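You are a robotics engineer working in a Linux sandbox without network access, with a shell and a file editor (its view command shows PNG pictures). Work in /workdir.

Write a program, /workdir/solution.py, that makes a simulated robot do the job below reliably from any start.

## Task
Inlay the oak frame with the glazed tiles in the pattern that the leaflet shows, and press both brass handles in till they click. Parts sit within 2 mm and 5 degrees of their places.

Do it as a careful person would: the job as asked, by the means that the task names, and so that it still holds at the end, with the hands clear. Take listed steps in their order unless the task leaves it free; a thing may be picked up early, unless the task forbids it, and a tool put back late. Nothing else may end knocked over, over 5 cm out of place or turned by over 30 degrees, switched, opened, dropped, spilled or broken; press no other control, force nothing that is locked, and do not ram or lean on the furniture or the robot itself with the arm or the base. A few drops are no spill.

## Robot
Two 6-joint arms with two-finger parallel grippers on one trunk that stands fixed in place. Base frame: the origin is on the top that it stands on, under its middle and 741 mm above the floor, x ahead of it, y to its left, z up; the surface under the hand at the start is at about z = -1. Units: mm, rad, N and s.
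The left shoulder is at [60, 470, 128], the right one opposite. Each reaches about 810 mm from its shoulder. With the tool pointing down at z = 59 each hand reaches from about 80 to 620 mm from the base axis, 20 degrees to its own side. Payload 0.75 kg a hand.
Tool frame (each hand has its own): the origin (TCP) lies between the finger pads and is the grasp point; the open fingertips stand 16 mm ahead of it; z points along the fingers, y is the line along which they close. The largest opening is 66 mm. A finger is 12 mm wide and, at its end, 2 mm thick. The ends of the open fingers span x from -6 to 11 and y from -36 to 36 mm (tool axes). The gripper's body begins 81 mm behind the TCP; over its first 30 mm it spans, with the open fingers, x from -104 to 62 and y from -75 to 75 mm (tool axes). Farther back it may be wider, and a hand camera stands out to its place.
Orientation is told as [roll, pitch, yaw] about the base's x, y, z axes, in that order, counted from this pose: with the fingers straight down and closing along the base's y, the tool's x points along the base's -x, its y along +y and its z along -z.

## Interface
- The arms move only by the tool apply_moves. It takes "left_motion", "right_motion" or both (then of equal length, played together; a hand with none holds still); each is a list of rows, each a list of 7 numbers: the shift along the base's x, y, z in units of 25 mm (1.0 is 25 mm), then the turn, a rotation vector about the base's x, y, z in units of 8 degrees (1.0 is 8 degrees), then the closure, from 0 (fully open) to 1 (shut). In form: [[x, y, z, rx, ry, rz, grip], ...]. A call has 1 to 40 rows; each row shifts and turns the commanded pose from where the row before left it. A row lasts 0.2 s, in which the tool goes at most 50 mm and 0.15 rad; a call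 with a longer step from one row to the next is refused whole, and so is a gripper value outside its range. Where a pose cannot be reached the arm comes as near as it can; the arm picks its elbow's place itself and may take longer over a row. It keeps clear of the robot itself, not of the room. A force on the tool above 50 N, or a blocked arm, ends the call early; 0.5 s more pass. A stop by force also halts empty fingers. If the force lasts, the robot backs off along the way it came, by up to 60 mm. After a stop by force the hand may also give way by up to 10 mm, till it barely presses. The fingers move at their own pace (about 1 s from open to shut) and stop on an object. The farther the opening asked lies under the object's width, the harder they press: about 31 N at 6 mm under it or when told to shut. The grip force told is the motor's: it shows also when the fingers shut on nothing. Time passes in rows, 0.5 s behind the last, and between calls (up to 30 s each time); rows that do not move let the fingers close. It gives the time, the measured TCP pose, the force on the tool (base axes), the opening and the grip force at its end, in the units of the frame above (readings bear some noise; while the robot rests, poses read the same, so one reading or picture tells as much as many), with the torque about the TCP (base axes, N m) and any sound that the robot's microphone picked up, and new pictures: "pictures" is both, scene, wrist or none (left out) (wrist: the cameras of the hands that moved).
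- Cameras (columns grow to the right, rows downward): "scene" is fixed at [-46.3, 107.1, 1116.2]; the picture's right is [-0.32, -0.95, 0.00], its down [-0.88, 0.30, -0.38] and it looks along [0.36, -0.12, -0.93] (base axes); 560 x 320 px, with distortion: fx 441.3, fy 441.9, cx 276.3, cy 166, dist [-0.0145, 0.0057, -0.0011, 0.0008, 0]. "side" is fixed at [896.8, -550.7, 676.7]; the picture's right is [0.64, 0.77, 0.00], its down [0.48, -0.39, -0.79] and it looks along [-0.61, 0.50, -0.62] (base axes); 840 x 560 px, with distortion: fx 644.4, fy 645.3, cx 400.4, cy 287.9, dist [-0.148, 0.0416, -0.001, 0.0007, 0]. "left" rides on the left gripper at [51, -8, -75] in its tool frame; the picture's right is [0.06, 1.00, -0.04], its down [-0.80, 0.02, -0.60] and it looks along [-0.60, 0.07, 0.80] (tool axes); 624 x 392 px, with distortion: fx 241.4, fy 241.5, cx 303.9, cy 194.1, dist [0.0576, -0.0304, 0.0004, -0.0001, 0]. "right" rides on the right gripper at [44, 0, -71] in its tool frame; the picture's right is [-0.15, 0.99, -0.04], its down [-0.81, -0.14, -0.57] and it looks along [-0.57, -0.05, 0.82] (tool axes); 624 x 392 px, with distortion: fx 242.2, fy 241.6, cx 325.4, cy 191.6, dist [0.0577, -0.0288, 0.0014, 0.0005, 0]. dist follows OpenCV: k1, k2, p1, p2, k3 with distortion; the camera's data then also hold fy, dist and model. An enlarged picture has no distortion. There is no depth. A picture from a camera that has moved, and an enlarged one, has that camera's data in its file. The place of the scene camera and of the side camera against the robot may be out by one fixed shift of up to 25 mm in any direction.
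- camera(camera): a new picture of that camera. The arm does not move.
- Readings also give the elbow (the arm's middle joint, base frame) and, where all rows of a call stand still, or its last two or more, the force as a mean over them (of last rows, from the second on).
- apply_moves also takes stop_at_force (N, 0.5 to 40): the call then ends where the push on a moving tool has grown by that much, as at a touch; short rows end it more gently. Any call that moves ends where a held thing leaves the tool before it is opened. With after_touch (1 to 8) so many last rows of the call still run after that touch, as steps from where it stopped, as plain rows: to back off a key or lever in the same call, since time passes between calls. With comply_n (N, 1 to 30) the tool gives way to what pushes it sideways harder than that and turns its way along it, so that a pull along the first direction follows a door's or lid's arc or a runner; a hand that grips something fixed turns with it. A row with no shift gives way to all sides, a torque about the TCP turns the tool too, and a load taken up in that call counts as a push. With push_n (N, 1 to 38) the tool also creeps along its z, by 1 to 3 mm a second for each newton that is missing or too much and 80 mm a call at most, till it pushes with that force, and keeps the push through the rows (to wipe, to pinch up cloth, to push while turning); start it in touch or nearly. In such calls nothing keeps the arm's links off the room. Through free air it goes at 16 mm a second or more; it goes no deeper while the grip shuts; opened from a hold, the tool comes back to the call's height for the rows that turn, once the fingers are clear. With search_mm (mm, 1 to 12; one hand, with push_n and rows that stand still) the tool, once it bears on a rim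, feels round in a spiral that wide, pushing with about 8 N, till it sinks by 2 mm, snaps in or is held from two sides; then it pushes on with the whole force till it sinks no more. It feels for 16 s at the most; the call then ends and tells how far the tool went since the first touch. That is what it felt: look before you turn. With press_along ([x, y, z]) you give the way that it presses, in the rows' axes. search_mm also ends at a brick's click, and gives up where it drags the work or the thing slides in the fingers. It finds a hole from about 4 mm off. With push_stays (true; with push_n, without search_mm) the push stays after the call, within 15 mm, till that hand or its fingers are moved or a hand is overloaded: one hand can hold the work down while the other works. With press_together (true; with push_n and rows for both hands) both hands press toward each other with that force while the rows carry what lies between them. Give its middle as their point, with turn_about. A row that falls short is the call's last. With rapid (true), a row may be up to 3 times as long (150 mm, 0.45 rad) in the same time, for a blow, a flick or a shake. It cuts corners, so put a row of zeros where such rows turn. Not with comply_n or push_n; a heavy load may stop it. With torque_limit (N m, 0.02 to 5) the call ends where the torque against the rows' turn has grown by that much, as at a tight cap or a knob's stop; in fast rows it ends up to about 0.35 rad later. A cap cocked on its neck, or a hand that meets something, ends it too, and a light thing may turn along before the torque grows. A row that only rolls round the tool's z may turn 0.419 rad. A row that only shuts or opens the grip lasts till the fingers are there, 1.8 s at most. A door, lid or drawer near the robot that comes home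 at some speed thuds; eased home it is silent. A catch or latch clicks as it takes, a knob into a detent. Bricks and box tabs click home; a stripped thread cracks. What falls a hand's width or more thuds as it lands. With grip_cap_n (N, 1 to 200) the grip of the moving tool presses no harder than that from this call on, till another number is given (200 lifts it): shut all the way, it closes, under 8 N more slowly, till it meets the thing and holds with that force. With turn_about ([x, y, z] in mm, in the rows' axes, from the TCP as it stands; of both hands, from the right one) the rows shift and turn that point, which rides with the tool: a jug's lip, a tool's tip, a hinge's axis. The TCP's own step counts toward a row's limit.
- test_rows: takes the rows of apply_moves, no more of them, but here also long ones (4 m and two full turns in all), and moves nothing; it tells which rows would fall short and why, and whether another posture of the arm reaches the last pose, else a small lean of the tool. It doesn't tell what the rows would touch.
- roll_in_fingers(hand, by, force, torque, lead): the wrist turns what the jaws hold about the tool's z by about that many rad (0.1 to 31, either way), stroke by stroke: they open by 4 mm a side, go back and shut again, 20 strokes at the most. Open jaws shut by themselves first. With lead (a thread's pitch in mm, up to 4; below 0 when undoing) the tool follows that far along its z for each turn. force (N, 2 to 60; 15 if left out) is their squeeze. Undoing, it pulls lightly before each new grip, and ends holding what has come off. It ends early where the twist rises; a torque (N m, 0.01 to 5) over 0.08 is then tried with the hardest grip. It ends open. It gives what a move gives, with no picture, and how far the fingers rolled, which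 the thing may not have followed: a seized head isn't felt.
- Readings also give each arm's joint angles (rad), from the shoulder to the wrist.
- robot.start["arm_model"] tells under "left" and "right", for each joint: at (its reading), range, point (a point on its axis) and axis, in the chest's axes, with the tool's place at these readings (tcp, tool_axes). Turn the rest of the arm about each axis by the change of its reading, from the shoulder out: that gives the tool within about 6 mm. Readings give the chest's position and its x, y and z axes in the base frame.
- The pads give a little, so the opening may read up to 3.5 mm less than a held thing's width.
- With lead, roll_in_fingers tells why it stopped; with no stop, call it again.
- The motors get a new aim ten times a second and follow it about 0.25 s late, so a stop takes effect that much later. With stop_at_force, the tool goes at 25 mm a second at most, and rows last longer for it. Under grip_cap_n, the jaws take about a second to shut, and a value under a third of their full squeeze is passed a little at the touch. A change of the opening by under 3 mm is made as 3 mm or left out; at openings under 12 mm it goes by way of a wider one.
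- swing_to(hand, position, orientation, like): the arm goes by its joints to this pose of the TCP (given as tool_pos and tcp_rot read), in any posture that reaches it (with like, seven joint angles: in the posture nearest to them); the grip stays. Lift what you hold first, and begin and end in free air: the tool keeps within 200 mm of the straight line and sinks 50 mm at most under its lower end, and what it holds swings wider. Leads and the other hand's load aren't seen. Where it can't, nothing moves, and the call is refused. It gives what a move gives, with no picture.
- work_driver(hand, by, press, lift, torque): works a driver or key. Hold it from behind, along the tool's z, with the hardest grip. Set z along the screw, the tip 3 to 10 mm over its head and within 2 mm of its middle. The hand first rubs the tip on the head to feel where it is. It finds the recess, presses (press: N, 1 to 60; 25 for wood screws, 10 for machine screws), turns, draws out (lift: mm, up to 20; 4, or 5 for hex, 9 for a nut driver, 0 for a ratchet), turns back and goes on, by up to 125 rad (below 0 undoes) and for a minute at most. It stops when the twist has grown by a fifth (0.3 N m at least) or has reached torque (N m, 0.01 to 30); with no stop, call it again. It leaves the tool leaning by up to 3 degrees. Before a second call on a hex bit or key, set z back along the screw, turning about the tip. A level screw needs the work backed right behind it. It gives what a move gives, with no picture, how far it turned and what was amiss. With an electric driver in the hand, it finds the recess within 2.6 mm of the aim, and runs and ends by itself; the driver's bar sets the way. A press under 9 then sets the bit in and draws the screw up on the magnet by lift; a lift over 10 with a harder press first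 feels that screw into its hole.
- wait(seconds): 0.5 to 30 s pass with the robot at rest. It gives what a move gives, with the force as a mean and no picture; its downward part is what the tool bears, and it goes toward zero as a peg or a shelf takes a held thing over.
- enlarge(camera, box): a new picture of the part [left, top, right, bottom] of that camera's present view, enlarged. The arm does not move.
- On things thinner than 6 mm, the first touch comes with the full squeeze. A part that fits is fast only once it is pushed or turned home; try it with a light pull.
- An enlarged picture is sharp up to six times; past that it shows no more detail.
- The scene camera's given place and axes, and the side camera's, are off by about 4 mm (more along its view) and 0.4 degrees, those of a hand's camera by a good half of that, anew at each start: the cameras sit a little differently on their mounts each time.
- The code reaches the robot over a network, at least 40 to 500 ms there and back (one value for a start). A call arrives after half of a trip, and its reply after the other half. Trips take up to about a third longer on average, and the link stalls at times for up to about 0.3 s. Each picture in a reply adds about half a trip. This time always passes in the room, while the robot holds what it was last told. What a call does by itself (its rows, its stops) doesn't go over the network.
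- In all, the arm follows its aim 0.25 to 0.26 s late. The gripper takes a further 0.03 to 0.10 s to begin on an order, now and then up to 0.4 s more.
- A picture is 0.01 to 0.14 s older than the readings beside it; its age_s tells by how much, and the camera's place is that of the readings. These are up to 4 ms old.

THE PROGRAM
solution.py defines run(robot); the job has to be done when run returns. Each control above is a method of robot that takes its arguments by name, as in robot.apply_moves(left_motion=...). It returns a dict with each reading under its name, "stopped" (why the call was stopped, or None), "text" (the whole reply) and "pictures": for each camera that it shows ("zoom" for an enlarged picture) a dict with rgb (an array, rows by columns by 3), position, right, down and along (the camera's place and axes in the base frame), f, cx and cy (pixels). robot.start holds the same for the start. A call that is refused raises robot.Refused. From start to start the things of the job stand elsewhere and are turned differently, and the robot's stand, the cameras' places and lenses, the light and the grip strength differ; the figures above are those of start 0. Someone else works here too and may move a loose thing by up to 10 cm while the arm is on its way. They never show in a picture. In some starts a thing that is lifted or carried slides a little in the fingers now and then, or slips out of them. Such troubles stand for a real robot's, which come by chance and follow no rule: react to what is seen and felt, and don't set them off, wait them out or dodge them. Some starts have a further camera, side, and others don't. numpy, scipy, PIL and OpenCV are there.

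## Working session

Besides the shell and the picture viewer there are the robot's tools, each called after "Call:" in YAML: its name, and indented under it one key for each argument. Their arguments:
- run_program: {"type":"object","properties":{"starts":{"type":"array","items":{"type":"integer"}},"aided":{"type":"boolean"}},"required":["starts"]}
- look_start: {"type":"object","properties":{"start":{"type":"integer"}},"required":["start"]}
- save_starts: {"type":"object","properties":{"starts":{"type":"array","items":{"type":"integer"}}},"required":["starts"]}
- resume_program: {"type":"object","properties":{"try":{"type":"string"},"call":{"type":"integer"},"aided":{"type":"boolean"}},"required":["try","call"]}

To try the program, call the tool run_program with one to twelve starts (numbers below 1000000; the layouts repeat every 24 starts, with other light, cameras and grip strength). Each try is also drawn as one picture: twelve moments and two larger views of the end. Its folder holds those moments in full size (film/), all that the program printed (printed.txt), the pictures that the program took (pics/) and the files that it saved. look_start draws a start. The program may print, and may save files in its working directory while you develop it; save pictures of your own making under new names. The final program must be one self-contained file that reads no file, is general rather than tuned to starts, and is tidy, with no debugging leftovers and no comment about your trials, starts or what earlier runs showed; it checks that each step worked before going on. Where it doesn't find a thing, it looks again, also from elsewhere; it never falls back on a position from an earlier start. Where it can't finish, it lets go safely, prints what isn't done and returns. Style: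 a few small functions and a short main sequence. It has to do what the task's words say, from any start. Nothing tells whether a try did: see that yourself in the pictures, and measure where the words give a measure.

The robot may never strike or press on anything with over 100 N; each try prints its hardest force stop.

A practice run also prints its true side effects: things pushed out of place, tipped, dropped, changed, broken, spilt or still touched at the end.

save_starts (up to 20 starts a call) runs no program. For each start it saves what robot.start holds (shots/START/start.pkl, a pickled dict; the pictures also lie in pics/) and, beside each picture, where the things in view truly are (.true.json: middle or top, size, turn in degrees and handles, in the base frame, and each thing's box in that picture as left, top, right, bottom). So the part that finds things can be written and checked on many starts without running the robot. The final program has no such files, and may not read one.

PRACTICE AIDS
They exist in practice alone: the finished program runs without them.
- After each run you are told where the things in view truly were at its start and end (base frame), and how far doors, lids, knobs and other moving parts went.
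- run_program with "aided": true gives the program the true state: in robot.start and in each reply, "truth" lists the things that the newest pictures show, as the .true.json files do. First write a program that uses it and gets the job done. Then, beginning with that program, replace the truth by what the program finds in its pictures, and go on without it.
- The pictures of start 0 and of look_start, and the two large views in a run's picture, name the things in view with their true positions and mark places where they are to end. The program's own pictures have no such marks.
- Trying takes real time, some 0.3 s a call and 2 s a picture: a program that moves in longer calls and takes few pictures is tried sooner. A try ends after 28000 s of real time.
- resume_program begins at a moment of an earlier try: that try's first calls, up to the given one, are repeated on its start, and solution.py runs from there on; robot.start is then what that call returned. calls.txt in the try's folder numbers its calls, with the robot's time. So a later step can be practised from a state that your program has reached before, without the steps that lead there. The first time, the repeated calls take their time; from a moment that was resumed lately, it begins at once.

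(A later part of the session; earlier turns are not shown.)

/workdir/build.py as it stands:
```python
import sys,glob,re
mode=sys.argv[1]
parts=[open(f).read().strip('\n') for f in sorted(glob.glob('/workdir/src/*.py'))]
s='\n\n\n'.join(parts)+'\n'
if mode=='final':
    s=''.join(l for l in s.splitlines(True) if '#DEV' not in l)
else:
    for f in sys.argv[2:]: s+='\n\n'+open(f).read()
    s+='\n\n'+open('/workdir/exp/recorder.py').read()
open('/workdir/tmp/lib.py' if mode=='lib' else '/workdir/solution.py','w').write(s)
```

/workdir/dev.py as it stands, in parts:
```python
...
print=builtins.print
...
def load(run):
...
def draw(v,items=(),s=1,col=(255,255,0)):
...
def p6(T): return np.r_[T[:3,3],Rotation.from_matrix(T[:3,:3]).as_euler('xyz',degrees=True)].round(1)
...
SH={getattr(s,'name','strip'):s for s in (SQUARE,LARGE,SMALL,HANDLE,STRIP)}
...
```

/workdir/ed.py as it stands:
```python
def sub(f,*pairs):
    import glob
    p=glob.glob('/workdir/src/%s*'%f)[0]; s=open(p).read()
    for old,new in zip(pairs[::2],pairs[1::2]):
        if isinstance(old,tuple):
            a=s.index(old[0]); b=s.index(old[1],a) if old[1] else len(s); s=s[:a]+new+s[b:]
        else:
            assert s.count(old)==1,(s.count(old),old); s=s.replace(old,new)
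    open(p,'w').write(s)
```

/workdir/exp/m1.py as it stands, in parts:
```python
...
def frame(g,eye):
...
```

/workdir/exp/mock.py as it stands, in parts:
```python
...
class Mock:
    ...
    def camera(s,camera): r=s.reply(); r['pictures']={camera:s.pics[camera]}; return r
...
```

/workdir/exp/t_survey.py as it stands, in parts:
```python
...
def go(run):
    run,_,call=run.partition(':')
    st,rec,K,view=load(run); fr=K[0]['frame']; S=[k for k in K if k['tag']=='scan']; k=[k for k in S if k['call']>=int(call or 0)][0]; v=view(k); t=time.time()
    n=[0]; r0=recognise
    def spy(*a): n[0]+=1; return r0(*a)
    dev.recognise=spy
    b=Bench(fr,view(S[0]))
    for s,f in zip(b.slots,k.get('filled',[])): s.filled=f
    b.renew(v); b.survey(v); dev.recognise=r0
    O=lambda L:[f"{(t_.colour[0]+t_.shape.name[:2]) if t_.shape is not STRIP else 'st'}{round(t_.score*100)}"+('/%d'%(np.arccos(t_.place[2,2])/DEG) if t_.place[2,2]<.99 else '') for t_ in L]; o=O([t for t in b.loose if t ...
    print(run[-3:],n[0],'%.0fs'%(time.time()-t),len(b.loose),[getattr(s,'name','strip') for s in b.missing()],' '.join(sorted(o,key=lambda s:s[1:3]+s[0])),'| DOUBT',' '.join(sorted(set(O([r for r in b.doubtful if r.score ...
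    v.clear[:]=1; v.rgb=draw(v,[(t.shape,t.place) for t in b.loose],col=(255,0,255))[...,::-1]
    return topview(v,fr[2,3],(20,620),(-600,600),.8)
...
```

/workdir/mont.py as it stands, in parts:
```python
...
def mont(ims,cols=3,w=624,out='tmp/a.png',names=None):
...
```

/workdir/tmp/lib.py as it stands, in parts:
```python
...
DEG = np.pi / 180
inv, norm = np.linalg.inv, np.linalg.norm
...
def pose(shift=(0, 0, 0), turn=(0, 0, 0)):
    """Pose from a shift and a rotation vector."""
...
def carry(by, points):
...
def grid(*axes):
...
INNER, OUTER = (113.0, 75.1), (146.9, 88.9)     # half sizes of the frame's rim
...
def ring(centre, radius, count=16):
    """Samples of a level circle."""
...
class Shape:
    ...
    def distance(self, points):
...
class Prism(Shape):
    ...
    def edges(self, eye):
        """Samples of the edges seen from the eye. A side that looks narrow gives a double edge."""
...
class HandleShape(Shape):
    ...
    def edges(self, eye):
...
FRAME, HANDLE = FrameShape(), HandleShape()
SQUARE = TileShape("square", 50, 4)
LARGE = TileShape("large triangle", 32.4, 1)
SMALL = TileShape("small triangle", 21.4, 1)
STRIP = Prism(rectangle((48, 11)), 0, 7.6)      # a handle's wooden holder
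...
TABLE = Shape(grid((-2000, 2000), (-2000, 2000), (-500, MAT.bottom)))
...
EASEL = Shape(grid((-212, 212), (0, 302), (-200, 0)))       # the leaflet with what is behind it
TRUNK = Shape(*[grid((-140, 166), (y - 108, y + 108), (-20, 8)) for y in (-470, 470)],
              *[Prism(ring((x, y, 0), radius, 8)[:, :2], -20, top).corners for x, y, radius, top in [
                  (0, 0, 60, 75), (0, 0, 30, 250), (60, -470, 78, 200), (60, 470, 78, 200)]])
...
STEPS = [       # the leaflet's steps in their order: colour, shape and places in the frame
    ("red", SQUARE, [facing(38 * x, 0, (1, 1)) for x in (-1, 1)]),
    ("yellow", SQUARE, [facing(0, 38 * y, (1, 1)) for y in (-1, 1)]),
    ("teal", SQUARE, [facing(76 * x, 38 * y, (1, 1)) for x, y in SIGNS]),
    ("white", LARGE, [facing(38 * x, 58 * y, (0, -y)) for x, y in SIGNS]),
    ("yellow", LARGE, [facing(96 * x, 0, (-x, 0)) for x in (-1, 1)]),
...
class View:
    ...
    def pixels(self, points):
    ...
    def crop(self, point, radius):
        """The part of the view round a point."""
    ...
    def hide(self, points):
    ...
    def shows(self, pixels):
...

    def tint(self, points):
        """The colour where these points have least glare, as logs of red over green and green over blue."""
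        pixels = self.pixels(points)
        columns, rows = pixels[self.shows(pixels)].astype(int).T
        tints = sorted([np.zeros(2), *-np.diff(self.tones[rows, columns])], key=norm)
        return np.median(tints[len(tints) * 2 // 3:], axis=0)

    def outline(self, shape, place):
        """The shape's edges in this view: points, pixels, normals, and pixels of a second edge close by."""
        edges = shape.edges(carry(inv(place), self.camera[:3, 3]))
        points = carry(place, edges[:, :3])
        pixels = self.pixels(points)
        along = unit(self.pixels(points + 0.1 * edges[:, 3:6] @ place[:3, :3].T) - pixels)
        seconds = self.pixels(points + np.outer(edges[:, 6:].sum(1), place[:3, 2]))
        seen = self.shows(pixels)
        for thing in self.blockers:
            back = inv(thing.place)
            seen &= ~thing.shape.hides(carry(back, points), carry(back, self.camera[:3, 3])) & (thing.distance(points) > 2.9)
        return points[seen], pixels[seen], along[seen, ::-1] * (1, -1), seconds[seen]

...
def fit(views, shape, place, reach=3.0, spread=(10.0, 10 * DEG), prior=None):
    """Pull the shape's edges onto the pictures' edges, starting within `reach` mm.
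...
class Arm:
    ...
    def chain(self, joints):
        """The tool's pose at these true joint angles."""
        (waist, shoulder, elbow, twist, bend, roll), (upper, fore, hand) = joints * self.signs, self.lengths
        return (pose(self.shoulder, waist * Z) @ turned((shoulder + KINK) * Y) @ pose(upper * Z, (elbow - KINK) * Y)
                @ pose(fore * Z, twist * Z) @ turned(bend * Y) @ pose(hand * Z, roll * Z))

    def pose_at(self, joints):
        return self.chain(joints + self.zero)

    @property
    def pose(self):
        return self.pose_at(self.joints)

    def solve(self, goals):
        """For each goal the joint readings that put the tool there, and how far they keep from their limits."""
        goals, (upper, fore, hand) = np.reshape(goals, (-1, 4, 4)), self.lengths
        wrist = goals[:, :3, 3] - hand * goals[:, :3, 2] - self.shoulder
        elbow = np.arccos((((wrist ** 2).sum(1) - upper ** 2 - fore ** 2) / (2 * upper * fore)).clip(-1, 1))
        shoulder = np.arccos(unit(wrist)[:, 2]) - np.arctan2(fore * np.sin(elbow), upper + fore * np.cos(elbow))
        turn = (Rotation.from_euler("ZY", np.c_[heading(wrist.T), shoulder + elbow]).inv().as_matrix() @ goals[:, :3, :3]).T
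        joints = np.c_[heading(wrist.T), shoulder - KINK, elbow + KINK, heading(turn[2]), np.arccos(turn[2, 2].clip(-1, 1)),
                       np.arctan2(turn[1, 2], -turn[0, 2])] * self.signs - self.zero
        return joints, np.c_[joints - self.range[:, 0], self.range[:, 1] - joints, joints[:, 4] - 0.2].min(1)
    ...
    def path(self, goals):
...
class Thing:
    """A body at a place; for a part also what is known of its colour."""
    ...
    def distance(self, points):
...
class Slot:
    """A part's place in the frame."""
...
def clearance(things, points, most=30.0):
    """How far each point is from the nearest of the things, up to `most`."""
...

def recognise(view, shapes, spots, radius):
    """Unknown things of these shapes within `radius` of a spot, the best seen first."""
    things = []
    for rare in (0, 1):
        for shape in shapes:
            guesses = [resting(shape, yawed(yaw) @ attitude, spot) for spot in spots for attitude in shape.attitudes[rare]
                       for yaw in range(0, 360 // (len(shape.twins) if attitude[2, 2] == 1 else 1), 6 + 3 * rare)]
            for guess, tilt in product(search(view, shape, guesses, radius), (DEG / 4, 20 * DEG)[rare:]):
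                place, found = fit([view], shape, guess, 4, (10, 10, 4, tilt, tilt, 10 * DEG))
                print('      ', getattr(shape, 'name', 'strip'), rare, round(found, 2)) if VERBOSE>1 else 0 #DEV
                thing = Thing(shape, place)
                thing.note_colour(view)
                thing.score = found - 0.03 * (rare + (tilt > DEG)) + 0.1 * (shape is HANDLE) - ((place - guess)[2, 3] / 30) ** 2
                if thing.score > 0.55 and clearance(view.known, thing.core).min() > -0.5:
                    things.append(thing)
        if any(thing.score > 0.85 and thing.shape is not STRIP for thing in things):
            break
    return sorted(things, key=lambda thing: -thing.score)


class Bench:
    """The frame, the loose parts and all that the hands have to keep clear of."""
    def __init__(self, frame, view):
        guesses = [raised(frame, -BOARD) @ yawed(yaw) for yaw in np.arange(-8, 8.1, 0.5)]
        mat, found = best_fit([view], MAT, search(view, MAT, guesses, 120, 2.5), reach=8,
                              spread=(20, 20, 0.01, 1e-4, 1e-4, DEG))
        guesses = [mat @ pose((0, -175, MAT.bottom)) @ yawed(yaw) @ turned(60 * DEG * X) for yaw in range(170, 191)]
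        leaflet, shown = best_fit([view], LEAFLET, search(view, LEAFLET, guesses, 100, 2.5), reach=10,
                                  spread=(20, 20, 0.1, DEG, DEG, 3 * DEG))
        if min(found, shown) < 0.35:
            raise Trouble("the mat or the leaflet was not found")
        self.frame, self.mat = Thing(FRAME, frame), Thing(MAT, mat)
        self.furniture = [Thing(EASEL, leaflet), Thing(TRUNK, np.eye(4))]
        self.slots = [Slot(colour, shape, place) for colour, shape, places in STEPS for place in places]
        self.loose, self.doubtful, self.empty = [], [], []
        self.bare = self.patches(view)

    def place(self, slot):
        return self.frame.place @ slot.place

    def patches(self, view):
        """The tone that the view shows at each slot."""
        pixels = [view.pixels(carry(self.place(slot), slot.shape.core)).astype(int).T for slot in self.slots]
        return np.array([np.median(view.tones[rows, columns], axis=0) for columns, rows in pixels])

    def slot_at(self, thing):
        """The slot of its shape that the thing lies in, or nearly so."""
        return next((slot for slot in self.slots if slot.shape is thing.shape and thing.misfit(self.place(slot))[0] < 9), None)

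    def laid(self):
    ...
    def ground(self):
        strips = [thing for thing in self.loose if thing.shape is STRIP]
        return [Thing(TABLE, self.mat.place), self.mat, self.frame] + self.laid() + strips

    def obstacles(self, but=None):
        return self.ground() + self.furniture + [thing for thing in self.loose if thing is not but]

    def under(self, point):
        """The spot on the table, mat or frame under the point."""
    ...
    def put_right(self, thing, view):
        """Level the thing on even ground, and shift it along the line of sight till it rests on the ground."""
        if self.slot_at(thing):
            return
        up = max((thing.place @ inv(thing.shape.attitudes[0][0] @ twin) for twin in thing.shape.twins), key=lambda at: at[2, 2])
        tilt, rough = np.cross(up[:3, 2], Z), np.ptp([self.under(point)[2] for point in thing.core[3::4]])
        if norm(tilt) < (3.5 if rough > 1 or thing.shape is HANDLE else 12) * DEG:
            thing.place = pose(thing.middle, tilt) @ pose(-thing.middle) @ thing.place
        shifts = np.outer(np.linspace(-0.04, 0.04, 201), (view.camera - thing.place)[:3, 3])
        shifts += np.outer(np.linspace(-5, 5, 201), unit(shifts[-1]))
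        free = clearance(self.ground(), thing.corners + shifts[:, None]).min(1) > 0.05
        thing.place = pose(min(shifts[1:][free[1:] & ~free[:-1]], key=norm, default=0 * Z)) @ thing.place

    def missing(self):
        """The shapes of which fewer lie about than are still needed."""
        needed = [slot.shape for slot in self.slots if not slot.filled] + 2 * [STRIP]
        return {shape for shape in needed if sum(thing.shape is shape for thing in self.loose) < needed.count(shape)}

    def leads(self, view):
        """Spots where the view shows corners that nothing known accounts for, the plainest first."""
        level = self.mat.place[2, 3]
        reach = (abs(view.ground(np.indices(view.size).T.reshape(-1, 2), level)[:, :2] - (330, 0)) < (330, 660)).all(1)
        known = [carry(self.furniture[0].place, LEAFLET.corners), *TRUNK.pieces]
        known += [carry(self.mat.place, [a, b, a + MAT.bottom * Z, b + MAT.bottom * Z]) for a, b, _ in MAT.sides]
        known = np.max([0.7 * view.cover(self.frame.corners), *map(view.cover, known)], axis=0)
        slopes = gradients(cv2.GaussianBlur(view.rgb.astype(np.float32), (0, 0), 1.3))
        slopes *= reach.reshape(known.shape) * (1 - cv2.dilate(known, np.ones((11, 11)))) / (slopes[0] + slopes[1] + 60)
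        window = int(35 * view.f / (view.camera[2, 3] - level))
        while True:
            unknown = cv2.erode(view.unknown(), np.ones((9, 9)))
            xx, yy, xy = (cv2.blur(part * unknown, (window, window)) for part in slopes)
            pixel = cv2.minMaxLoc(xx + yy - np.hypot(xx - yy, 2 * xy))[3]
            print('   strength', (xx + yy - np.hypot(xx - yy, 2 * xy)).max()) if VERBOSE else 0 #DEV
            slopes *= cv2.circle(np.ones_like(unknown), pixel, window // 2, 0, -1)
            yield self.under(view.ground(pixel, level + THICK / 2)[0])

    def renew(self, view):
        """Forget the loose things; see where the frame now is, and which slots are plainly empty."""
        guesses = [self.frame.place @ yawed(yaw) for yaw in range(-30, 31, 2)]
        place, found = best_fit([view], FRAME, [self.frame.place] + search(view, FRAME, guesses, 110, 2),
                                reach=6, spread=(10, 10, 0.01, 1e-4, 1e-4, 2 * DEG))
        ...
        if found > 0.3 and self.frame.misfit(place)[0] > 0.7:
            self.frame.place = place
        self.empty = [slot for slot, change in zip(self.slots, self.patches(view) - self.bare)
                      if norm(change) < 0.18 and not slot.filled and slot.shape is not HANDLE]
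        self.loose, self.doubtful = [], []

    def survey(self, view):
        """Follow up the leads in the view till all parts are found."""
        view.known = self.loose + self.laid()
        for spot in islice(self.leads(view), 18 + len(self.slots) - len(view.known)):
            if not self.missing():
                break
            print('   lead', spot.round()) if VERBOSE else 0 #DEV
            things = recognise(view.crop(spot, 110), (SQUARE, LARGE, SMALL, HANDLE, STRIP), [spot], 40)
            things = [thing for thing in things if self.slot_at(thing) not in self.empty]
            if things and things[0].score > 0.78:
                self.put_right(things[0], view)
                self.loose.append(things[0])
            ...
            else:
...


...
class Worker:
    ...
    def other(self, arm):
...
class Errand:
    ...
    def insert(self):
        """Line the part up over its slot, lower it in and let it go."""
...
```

View /workdir/tmp/a.png

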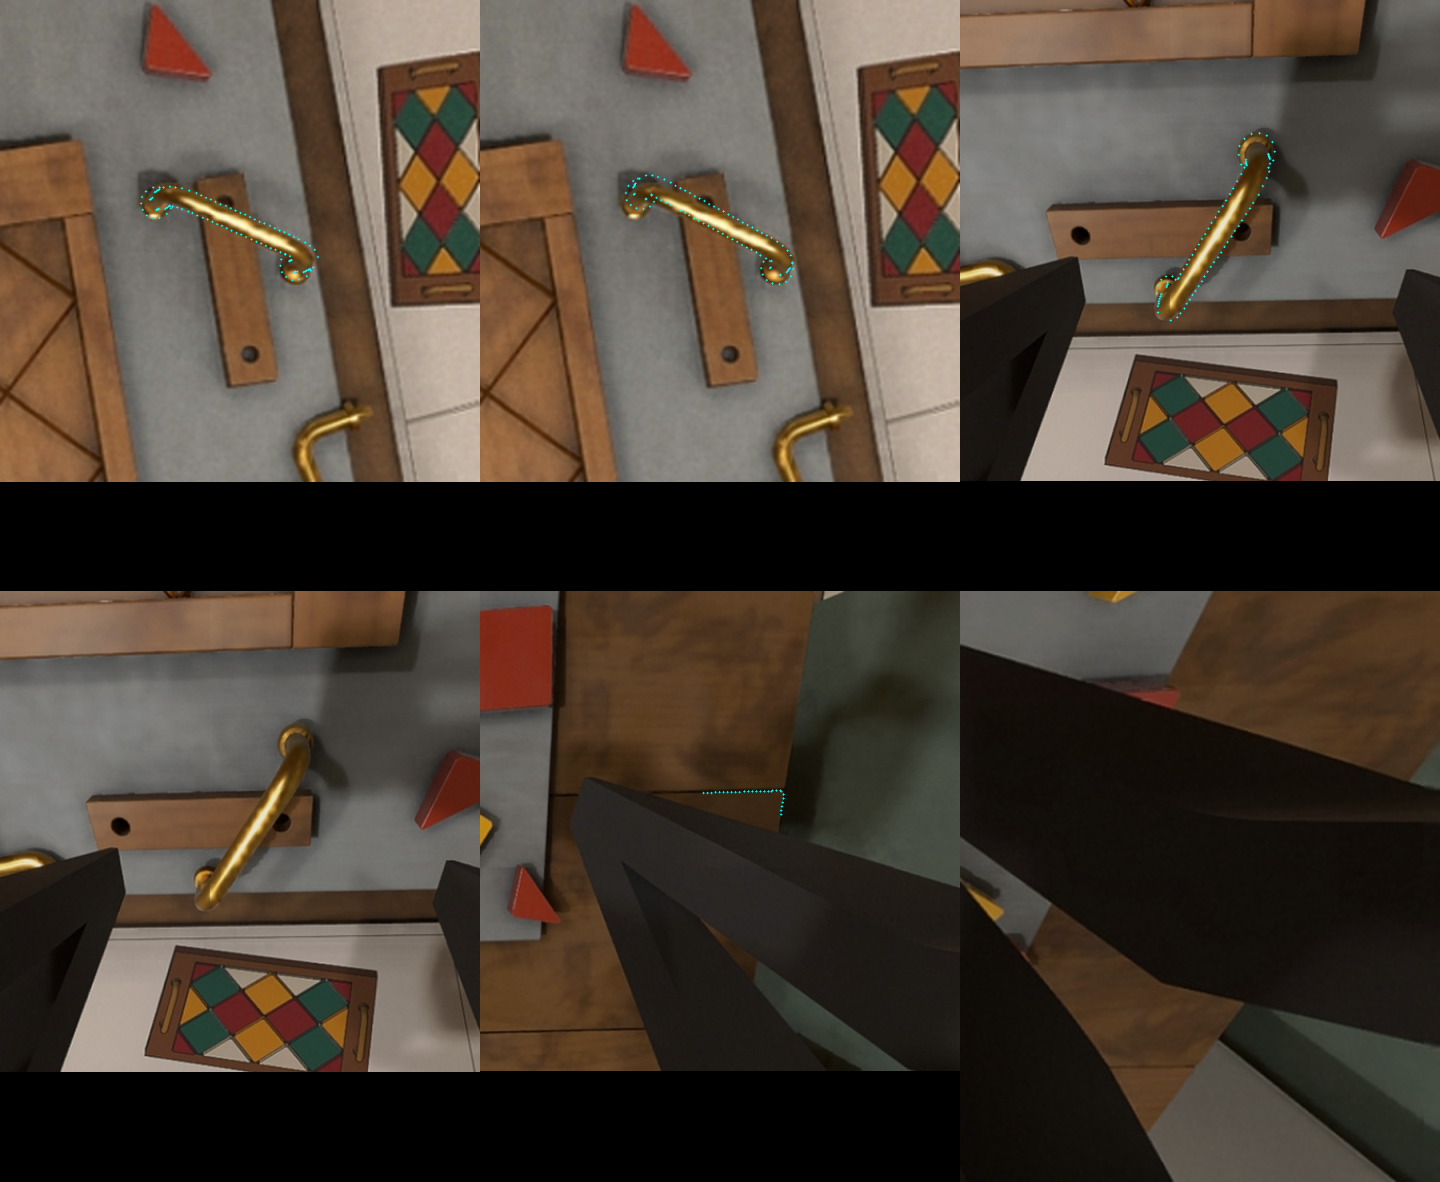

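```bash
cd /workdir && cat > tmp/t.py <<'E'
import sys; sys.path.insert(0,'/workdir')
from dev import *
import dev
st,rec,K,view=load('017_start29')
S=[k for k in K if k['tag'] in('scan','hscan')]
V=[view(k).crop(np.array([461,119,30.]),60) for k in (S[0],S[1],S[2])]
print(V[0].camera[:3,3])
best=[]
for yaw in range(144,162,3):
  for dy in(-4,0,4):
    p,f=fit(V,HANDLE,pose((461.3,117+dy,20.3),yaw*DEG*Z),4); best.append((f,p))
f,p=max(best,key=lambda x:x[0]); print(f,p6(p)); print(sorted(round(b[0],2) for b in best))
for v in V:
    q,g=fit([v],HANDLE,p,3); print(round(g,2),p6(q))
mont([draw(v,[(HANDLE,p)],600/v.size[0]) for v in V],3,520)
E
python3 tmp/t.py
```

```text
[ 201.36 -106.81 1163.1 ]
0.7155843290691669 [461.1 117.8  20.4  -0.7   0.1 148.7]
[np.float64(0.38), np.float64(0.39), np.float64(0.41), np.float64(0.43), np.float64(0.49), np.float64(0.51), np.float64(0.52), np.float64(0.53), np.float64(0.54), np.float64(0.61), np.float64(0.62), np.float64(0.66), np.float64(0.67), np.float64(0.7), np.float64(0.71), np.float64(0.71), np.float64(0.71), np.float64(0.72)]
0.69 [461.4 117.3  19.1  -0.4   2.7 148.5]
0.76 [461.  118.1  17.1   0.2  -1.1 148.9]
0.65 [461.4 118.7  19.8  -0.2  -0.6 150. ]
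```

View /workdir/tmp/a.png

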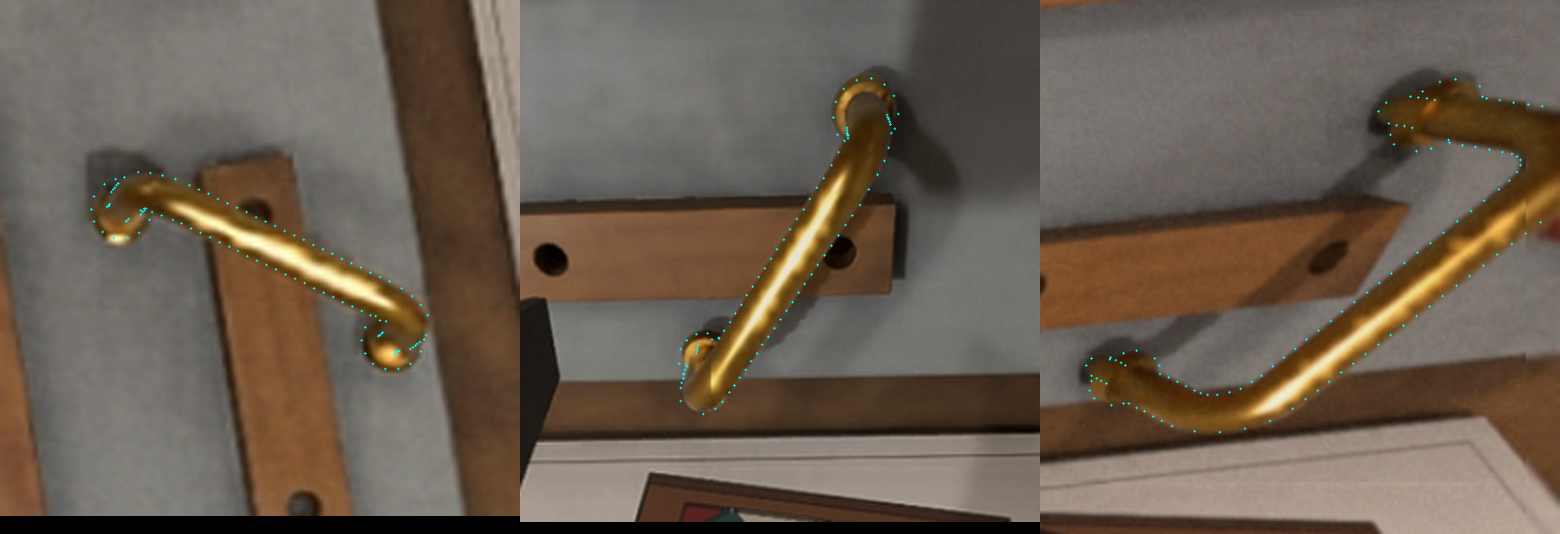

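```bash
cd /workdir && cat > tmp/e.py <<'E'
import sys; sys.path.insert(0,'/workdir')
from ed import sub
sub('10', 'grid((-140, 166), (y - 108, y + 108), (-20, 8))', 'grid((-140, 163), (y - 103, y + 103), (-20, 80))')
sub('20', ('    def tint(self, points):','    def outline('), '''    def tones_at(self, points):
        columns, rows = np.clip(self.pixels(points), 0, self.size - 1).astype(int).T
        return self.tones[rows, columns]

    def tint(self, points):
        """The colour where these points have least glare, as logs of red over green and green over blue."""
        tints = sorted([np.zeros(2), *-np.diff(self.tones_at(points))[self.shows(self.pixels(points))]], key=norm)
        return np.median(tints[len(tints) * 2 // 3:], axis=0)

''')
sub('50', ('                thing.score = found - 0.03','    return sorted(things'), '''                hidden = 1 - view.shows(view.pixels(thing.core)).mean()
                thing.score = found - 0.03 * (rare + (tilt > DEG)) - ((place - guess)[2, 3] / 30) ** 2 - 0.5 * hidden ** 2
                if shape is HANDLE and thing.tint[1] > 0.5:
                    thing.score += 0.2          # polished brass shows weak edges
                if thing.score > 0.55 and clearance(view.known, thing.core).min() > -0.5:
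                    things.append(thing)
        if any(thing.score > 0.85 + 0.1 * (thing.shape is HANDLE) for thing in things):
            break
''',
('        self.furniture = [','    def place(self'), '''        self.strips = [Thing(STRIP, fit([view], STRIP, mat @ pose((x, -110, 0)), 6, (5, 5, 0.01, 1e-4, 1e-4, DEG))[0])
                       for x in (-75, 75)]
        self.furniture = [Thing(EASEL, leaflet), Thing(TRUNK, np.eye(4))]
        self.slots = [Slot(colour, shape, place) for colour, shape, places in STEPS for place in places]
        self.loose, self.doubtful = [], []
        self.bare = self.latest = view          # the scene camera's first and last view

''',
('    def patches(','    def slot_at'), '''    def is_bare(self, thing):
        """Whether the scene camera sees only the bare frame where the thing would be."""
        over = (abs(carry(inv(self.frame.place), thing.core)[:, :2]) < OUTER).all(1)
        change = norm(self.latest.tones_at(thing.core) - self.bare.tones_at(thing.core), axis=1)
        return np.mean(over & (change < 0.18)) > 0.5

''',
('        strips = [thing','    def obstacles'), '''        return [Thing(TABLE, self.mat.place), self.mat, self.frame] + self.strips + self.laid()

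''',
'if not slot.filled] + 2 * [STRIP]', 'if not slot.filled]',
('        known += [carry(self.mat','        known = np.max'), '''        known += [carry(thing.place, [corner + z * Z for corner in side[:2] for z in (thing.shape.bottom, thing.shape.top)])
                  for thing in [self.mat] + self.strips for side in thing.shape.sides]
''',
'see where the frame now is, and which slots are plainly empty.', 'see where the frame now is.',
('            self.frame.place = place\n','    def survey'), '''            self.bare.camera = place @ inv(self.frame.place) @ self.bare.camera
            self.frame.place = place
        self.latest, self.loose, self.doubtful = view, [], []

''',
('            things = recognise(view.crop','                self.put_right(things[0]'), '''            things = recognise(view.crop(spot, 110), (SQUARE, LARGE, SMALL, HANDLE), [spot], 40)
            things = [thing for thing in things if not self.is_bare(thing) and self.furniture[0].distance(thing.middle) > 0]
            if things and things[0].score > 0.78 and things[0].shape in self.missing():
''')
E
python3 tmp/e.py; ls runs | grep -E '^012' | tr '\n' ' '; OMP_NUM_THREADS=1 python3 exp/t_survey.py 012_start{24,26,27,29,30,31,32,33,34,35} 017_start25 017_start29
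```

```text
012_start24 012_start25 012_start26 012_start27 012_start28 012_start29 012_start30 012_start31 012_start32 012_start33 012_start34 012_start35   renew 0.98 [-0.1  0.   0.  -0.  -0.   0. ]
t27 38 34s 19 ['handle'] rsm82 | DOUBT 
  renew 1.0 [ 0.   0.1  0.   0.  -0.  -0. ]
t29 23 16s 20 [] bha79 tsq87/33 | DOUBT rsm68/33
  renew 0.96 [ 0.  0. -0. -0.  0. -0.]
t32 38 27s 19 ['handle'] yla89 rsm88 tsq90 tsq86 | DOUBT bha69/97
  renew 0.95 [ 0.  -0.1  0.  -0.  -0.   0. ]
t33 27 17s 20 [] rsm90 rsm89/90 | DOUBT wla66/90
  renew 0.94 [-0. -0.  0. -0. -0.  0.]
t25 27 17s 20 [] rsq84/18 | DOUBT 
  renew 1.0 [ 0.   0.1  0.   0.  -0.  -0. ]
t29 22 12s 20 [] bha79 rsm88/13 tsq88/34 | DOUBT 
  renew 0.97 [ 0.   0.1  0.   0.   0.  -0. ]
t24 25 21s 20 [] wla88 wla84 rsm80 rsq88 ysq86 ysq86 | DOUBT 
  renew 0.94 [ 0.  0.  0.  0. -0.  0.]
t26 29 25s 20 [] bha90/93 yla89 rsm82 tsq88/38 | DOUBT 
  renew 0.92 [-0. -0. -0. -0. -0. -0.]
t30 25 16s 20 [] yla86 rsm86 tsq85 | DOUBT 
  renew 0.96 [-0.1 -0.   0.   0.  -0.  -0. ]
t31 27 18s 20 [] bha83/95 tsq85/12 | DOUBT rsm72
  renew 0.95 [ 0.1  0.  -0.  -0.   0.   0. ]
t34 38 29s 19 ['square'] bha84/95 bha83 yla83 | DOUBT bha70/28 rsq70/16 rsq73/13
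  renew 0.96 [ 0.  -0.1  0.   0.  -0.   0. ]
t35 26 17s 20 [] yla86 rsm89 | DOUBT 
```

```bash
cd /workdir && for s in 27 32 34; do OMP_NUM_THREADS=1 python3 exp/t_survey.py 012_start$s | grep -E 'lead|handle' | head -34 | tr -s ' ' | tr '\n' ' ' | sed 's/lead//g; s/\.\]/]/g; s/\. / /g'; echo; cp tmp/a.png tmp/s$s.png; done; python3 - <<'E'
import cv2,numpy as np
cv2.imwrite('/workdir/tmp/a.png',np.vstack([cv2.imread('/workdir/tmp/s%d.png'%s)[:430] for s in (27,32,34)]))
E
```

```text
  [414 -53 7]  handle [ 443.1 -65.3 14.3 96 -0 -174.5] 1.05 [0.29 1.09]   [ 374 -349 7]   [212 203 7]   [ 98 -632 -5]   [ 350 -240 7]   [ 236 -405 7]   [278 239 7]   [ 267 -273 7]   [426 252 7]   [514 525 -5]   [ 440 -180 7]   [143 150 -5]   [203 507 -5]   [356 97 7]   [ 474 -376 7]   [142 244 -5]   [360 514 -5]   [ 404 -459 7]   [431 344 7]   [321 326 7]   [ 465 -461 7]   [ 129 -343 -5]   [ 230 -480 7]   [480 546 -5]   [ 461 -119 14]   [ 600 -633 -5]   [ 73 -345 -5]   [209 72 25]   [ 522 -635 -5]   [531 186 -5]   [ 372 -642 -5]   [ 131 -311 -5]   [ 441 -639 -5] 
  [451 60 5]  handle [476.1 60.7 12.7 96 0 -31 ] 1.06 [0.26 0.97]   [ 353 -149 5]   [ 307 -299 5]   [ 447 -620 -7]   [ 595 -614 -7]   [ 392 -369 5]   [ 232 -218 5]   [349 435 5]   [461 226 5]   [ 299 -591 -7]   [ 500 -458 -7]   [ 514 -289 -7]   [378 232 5]   [ 273 -615 -7]   [238 275 5]   [ 567 -635 -7]   [ 220 -162 5]   [258 416 5]   [287 612 -7]   [ 217 -342 5]   [ 423 -598 -7]   [415 442 5]   [197 639 -7]   [444 605 -7]   [ 439 -162 5]   [243 177 23]   [197 313 -7]   [536 623 -7]   [523 419 5]   [516 347 5]   [ 417 -626 -7]   [496 627 -7]   [365 638 -7] 
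  [418 -88 3]  handle [ 406.8 -111.6 10.1 96 -0 94.9] 0.84 [0.34 0.95]   [ 371 -241 3]   [291 200 3]   [ 337 -309 3]   [218 317 3]   [273 272 3]   [ 465 -196 3]   [ 362 -541 -9]   [421 287 3]   [ 433 -509 -9]   [ 262 -240 3]   [444 154 3]   [195 433 -9]   [ 230 -364 3]   [374 348 3]   [ 553 -429 -9]   [415 44 3]  handle [444.6 28.3 12 -3.4 -1.7 145.6] 0.83 [0.33 0.81]   [420 570 -9]   [131 309 -9]   [330 556 -9]   [342 430 -9]   [397 427 -9]   [198 98 21]   [417 647 -9]   [190 539 -9]   [ 252 -446 3]   [ 536 -477 -9]   [488 571 -9]   [ 443 -610 -9]   [ 230 -159 21]   [298 578 -9]   [ 300 -122 12] 
```

View /workdir/tmp/a.png

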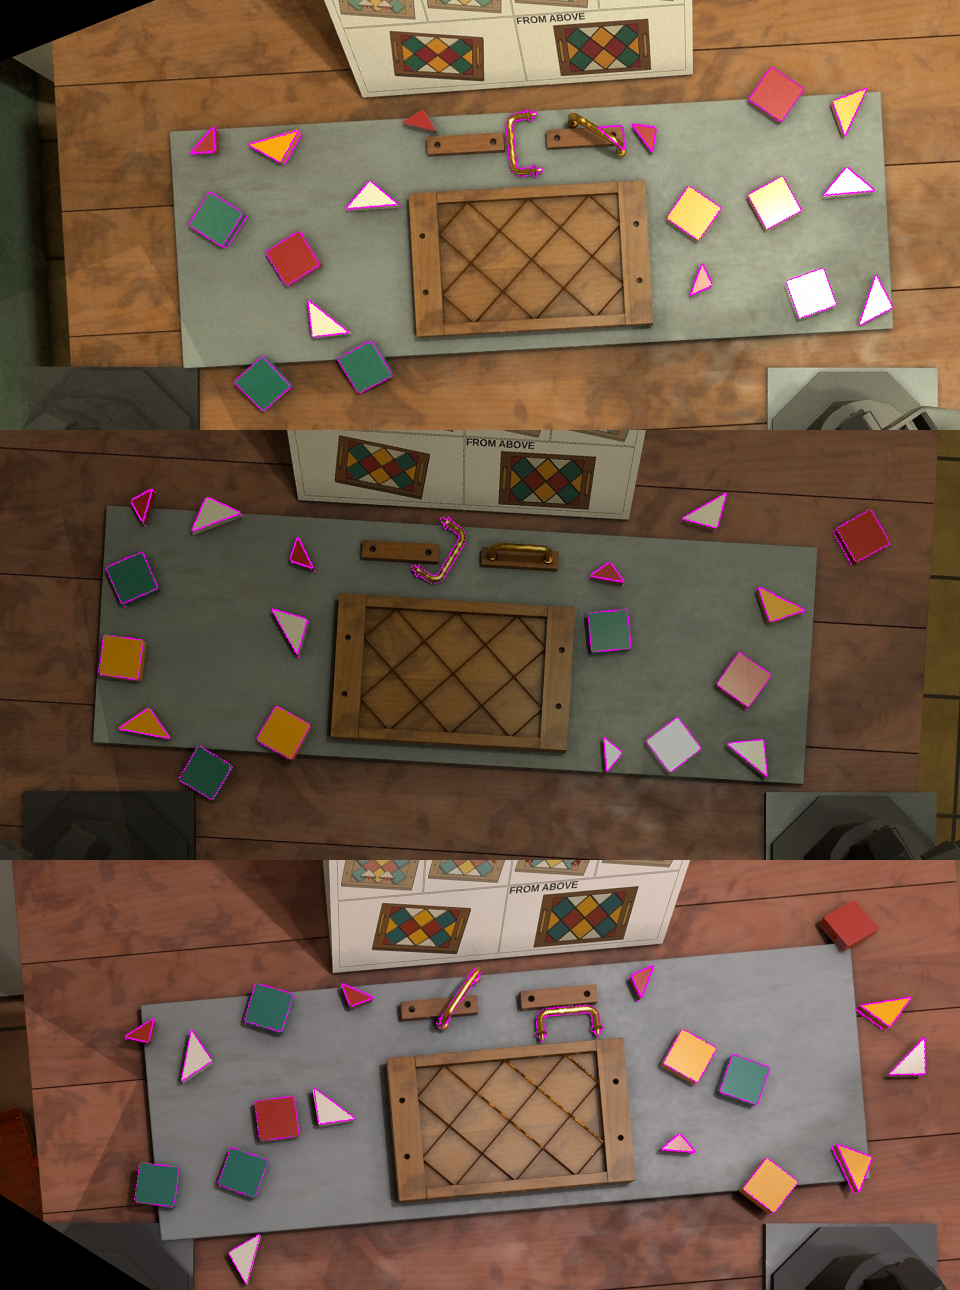

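```bash
cd /workdir && cat > tmp/e.py <<'E'
import sys; sys.path.insert(0,'/workdir')
from ed import sub
sub('50', ('        known += [carry(thing.place, [corner','        known = np.max'), '',
('        view.known = self.loose + self.laid()','            if not self.missing'), '''        view.known = self.loose + self.laid()
        for thing in [self.mat] + self.strips:
            for side in thing.shape.sides:
                view.hide(carry(thing.place, [end + z * Z for end in side[:2] for z in (thing.shape.bottom, thing.shape.top)]))
        holders = [carry(strip.place, x * X) for strip, x in product(self.strips, (-25, 25))]
        for spot in chain(holders, islice(self.leads(view), 18 + len(self.slots) - len(view.known))):
''',
'Forget the loose things; see where the frame now is.', 'See where the frame now is, and forget the loose things where the scene has changed.',
'''        self.latest, self.loose, self.doubtful = view, [], []
''','''        self.loose = [thing for thing in self.loose
                      if np.mean(view.change(self.latest, carry(thing.place, thing.shape.edges(999 * Z)[:, :3]))) < 0.08]
        self.latest, self.doubtful = view, []
''',
('        change = norm(self.latest','    def slot_at'), '''        return np.mean(over & (self.latest.change(self.bare, thing.core) < 0.18)) > 0.5

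''')
sub('20','    def tint(self, points):','''    def change(self, other, points):
        """How much the tone at each point differs from that in the other view."""
        return norm(self.tones_at(points) - other.tones_at(points), axis=1)

    def tint(self, points):''')
E
python3 tmp/e.py; cat > tmp/t.py <<'E'
import sys; sys.path.insert(0,'/workdir')
from dev import *
for run in ['017_start25','017_start29','017_start31']:
    st,rec,K,view=load(run); S=[view(k) for k in K if k['tag']=='scan'][:2]
    L=[k for k in K if k['tag']=='stock'][0]['loose']
    print(np.sort([np.mean(S[0].change(S[1],carry(p,SH[n].edges(999*Z)[:,:3]))) for n,p,t,s in L]).round(2))
E
python3 tmp/t.py;  OMP_NUM_THREADS=1 python3 exp/t_survey.py 012_start{24,26,27,29,30,31,32,33,34,35} 017_start25 017_start29 | grep -v renew
```

```text
[0.   0.01 0.01 0.01 0.01 0.01 0.01 0.01 0.01 0.01 0.01 0.01 0.01 0.02 0.02 0.02 0.03 0.16 0.33 0.33 0.47 0.58]
[0.01 0.01 0.01 0.01 0.01 0.01 0.01 0.01 0.01 0.01 0.01 0.01 0.02 0.02 0.02 0.02 0.02 0.02 0.02 0.02 0.02 0.02 0.02 0.02 0.02 0.02 0.02 0.03 0.03 0.03 0.03 0.05 0.52]
[0.01 0.01 0.01 0.01 0.01 0.01 0.01 0.01 0.01 0.01 0.02 0.02 0.02 0.02 0.02 0.02 0.03 0.03 0.24 0.28 0.4  0.4 ]
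t24 28 21s 20 [] wla87 rsm80 rsq88 rsq86 ysq86 ysq78 | DOUBT 
t26 31 25s 20 [] wla86 yla89 rsm82 ysq90 | DOUBT rsm77/95
t30 27 19s 20 [] bha85/96 yla85 yla85 rsm86 tsq87 | DOUBT 
t31 29 22s 20 [] bha86/95 yla89 tsq84/12 | DOUBT rsm72
t34 33 25s 20 [] bha89/96 bha82/13 wla79/51 wla86 rsm87 rsq80/13 | DOUBT rsq70/16
t35 28 20s 20 [] bha89/45 yla86 rsm89 | DOUBT 
t27 42 34s 18 ['small triangle', 'handle'] yla90/46 rsq87 tsq87/12 | DOUBT bha68/8 bha78 rsm66/26 rsm77/9 wla95/9
t29 42 30s 19 ['handle'] rsm90 tsq86/33 | DOUBT bha71 bha73/12 bha76 rsm68/33
t32 42 30s 19 ['handle'] wla87 yla89 rsm84 tsq87 ysq90 | DOUBT bha69/97
t33 30 20s 20 [] rsm90 rsm89/89 | DOUBT wla66/90
t25 29 20s 20 []  | DOUBT 
t29 42 25s 19 ['handle'] tsq86/33 | DOUBT bha74 bha75/8 bha76 rsm70/88
```

```bash
cd /workdir && cat > tmp/e.py <<'E'
import sys; sys.path.insert(0,'/workdir')
from ed import sub
sub('50', '1 - view.shows(view.pixels(thing.core)).mean()','1 - view.shows(view.pixels(thing.rim)).mean()','- 0.5 * hidden ** 2','- hidden ** 2',
'''    @property
    def colour(''','''    @property
    def rim(self):
        return carry(self.place, self.shape.edges(1000 * self.place[2, :3])[:, :3])

    @property
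    def colour(''',
'''[thing for thing in self.loose
                      if np.mean(view.change(self.latest, carry(thing.place, thing.shape.edges(999 * Z)[:, :3]))) < 0.08]''','[thing for thing in self.loose if view.change(self.latest, thing.rim).mean() < 0.08]')
E
python3 tmp/e.py; cat > tmp/t.py <<'E'
import sys; sys.path.insert(0,'/workdir')
from dev import *
ims=[]
for run,spot in [('012_start27',(455,-150)),('012_start29',(461,118)),('012_start32',(468,-45)),('012_start34',(445,28))]:
    st,rec,K,view=load(run); k=[k for k in K if k['tag']=='scan'][0]; v=view(k); b=Bench(K[0]['frame'],v)
    sp=b.under(np.r_[spot,0.])
    T=recognise(v.crop(sp,110),[HANDLE],[sp],40)
    print([(round(float(t.score),2),p6(t.place).tolist(),t.tint.round(2).tolist()) for t in T[:2]],b.mat.place[2,3])
    c=v.crop(sp,60); ims+=[draw(c,[],400/c.size[0]),draw(c,[(t.shape,t.place) for t in T[:1]+b.strips],400/c.size[0])]
mont(ims[::2]+ims[1::2],4,400)
E
python3 tmp/t.py
```

```text
[(0.7, [447.6, -145.3, 19.8, 0.7, -1.4, 59.6], [0.28999999165534973, 1.0399999618530273]), (0.59, [448.5, -144.6, 19.6, -0.2, -6.3, 60.9], [0.30000001192092896, 1.0299999713897705])] 6.998223945544279
[(0.76, [462.6, 118.9, 27.2, -4.9, 8.1, 143.4], [0.30000001192092896, 0.7099999785423279]), (0.7, [460.4, 117.7, 26.8, 0.0, -5.6, 153.2], [0.33000001311302185, 0.699999988079071])] 12.165543979180002
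[(0.79, [460.4, -48.6, 21.4, -4.4, 1.9, 86.1], [0.2800000011920929, 0.9599999785423279]), (0.7, [447.5, -51.3, 20.7, 106.8, -5.0, 88.9], [0.25999999046325684, 0.9599999785423279])] 5.308905650800655
[(0.82, [442.4, 29.1, 17.1, -3.3, -2.8, 145.7], [0.33000001311302185, 0.8199999928474426]), (0.61, [444.3, 32.0, 18.4, -7.0, -0.0, 139.1], [0.28999999165534973, 0.7799999713897705])] 2.765617277035207
```

View /workdir/tmp/a.png

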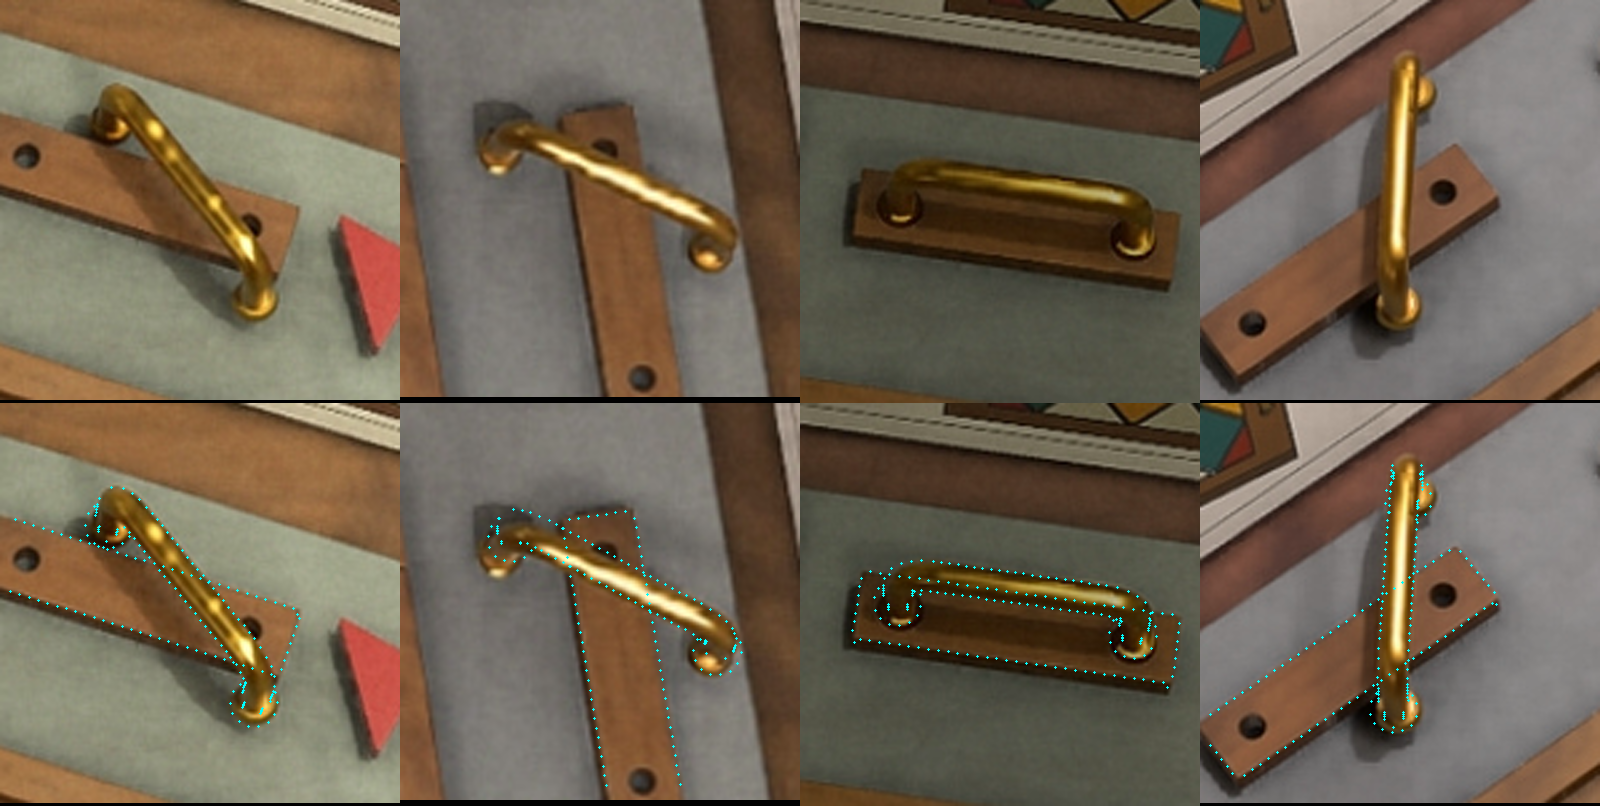

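```bash
cd /workdir && cat > tmp/e.py <<'E'
import sys; sys.path.insert(0,'/workdir')
from ed import sub
sub('50', ('                if shape is HANDLE and thing.tint','                if thing.score > 0.55'),'''                thing.score += 0.4 * gleam(view, thing.core) if shape is HANDLE else 0
''',
'0.85 + 0.1 * (thing.shape is HANDLE)','0.85 + 0.3 * (thing.shape is HANDLE)',
'def recognise(','''def gleam(view, points):
    """The share of the points that look more yellow than what is round them, as a brass tube does."""
    yellow = [view.tones_at(points + shift) @ (-0.5, 1.5, -1) for shift in [0 * Z, *ring(0 * Z, 9)[:, :3]]]
    return np.mean(yellow[0] > np.quantile(yellow, 0.6, axis=0) + 0.1)


def recognise(''',
'''        free = clearance(self.ground(), thing''','''        upright = thing.shape is HANDLE and thing.place[2, 2] > 0.95         # its pins may be in a strip's holes
        ground = [body for body in self.ground() if not (upright and body in self.strips)]
        free = clearance(ground, thing''')
E
python3 tmp/e.py; python3 tmp/t.py | cut -c1-200; sed -i 's/if t.score<.9\]/if t.score<.9 or t.shape is HANDLE]/' exp/t_survey.py; OMP_NUM_THREADS=1 python3 exp/t_survey.py 012_start{24,26,27,29,30,31,32,33,34,35} 017_start25 017_start29 | grep -v renew
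```

```text
[(0.87, [447.6, -145.3, 19.8, 0.7, -1.4, 59.6], [0.28999999165534973, 1.0399999618530273]), (0.75, [448.5, -144.6, 19.6, -0.2, -6.3, 60.9], [0.30000001192092896, 1.0299999713897705])] 6.99822394554427
[(0.83, [460.4, 117.7, 26.8, 0.0, -5.6, 153.2], [0.33000001311302185, 0.699999988079071]), (0.81, [462.6, 118.9, 27.2, -4.9, 8.1, 143.4], [0.30000001192092896, 0.7099999785423279])] 12.165543979180002
[(0.96, [460.4, -48.6, 21.4, -4.4, 1.9, 86.1], [0.2800000011920929, 0.9599999785423279]), (0.84, [447.5, -51.3, 20.7, 106.8, -5.0, 88.9], [0.25999999046325684, 0.9599999785423279])] 5.308905650800655
[(0.95, [442.4, 29.1, 17.1, -3.3, -2.8, 145.7], [0.33000001311302185, 0.8199999928474426]), (0.68, [444.3, 32.0, 18.4, -7.0, -0.0, 139.1], [0.28999999165534973, 0.7799999713897705])] 2.765617277035207
t27 27 18s 20 [] bha89 bha127/96 yla84 rsm84/9 rsm86 tsq86/12 | DOUBT 
t29 33 20s 20 [] bha113/95 bha82 rsm85 rsm84 rsq86 tsq86/33 | DOUBT 
t30 27 17s 20 [] bha104/96 bha83/96 yla82 yla87 rsm86 tsq87 | DOUBT 
t31 29 19s 20 [] bha113/95 bha123/95 yla89 tsq83/12 | DOUBT rsm72
t34 42 28s 18 ['large triangle', 'square'] bha96/95 bha91/13 wla86 rsm80 | DOUBT bha75/28 bha78/76 rsm67/43 rsq76/13 wla77/51
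t35 28 17s 20 [] bha109/45 bha119/95 yla86 rsm89 | DOUBT 
t24 42 30s 19 ['large triangle'] bha107/96 bha126/95 rsm80 rsq88 ysq86 ysq81 | DOUBT 
t26 42 28s 19 ['large triangle'] bha92/91 bha117/95 rsm82 | DOUBT rsm77/95 yla78
t32 36 24s 20 [] bha81 bha124/95 yla89 rsm80 tsq85 ysq89 | DOUBT 
t33 30 18s 20 [] bha118/95 bha99/96 rsm90 rsm89/89 | DOUBT wla66/90
t25 39 26s 20 [] bha96/95 bha127/96 | DOUBT wla69/39
t29 35 20s 20 [] bha117/96 bha79 rsm86 rsm86 rsq85 tsq85/33 | DOUBT rsm67/88
```

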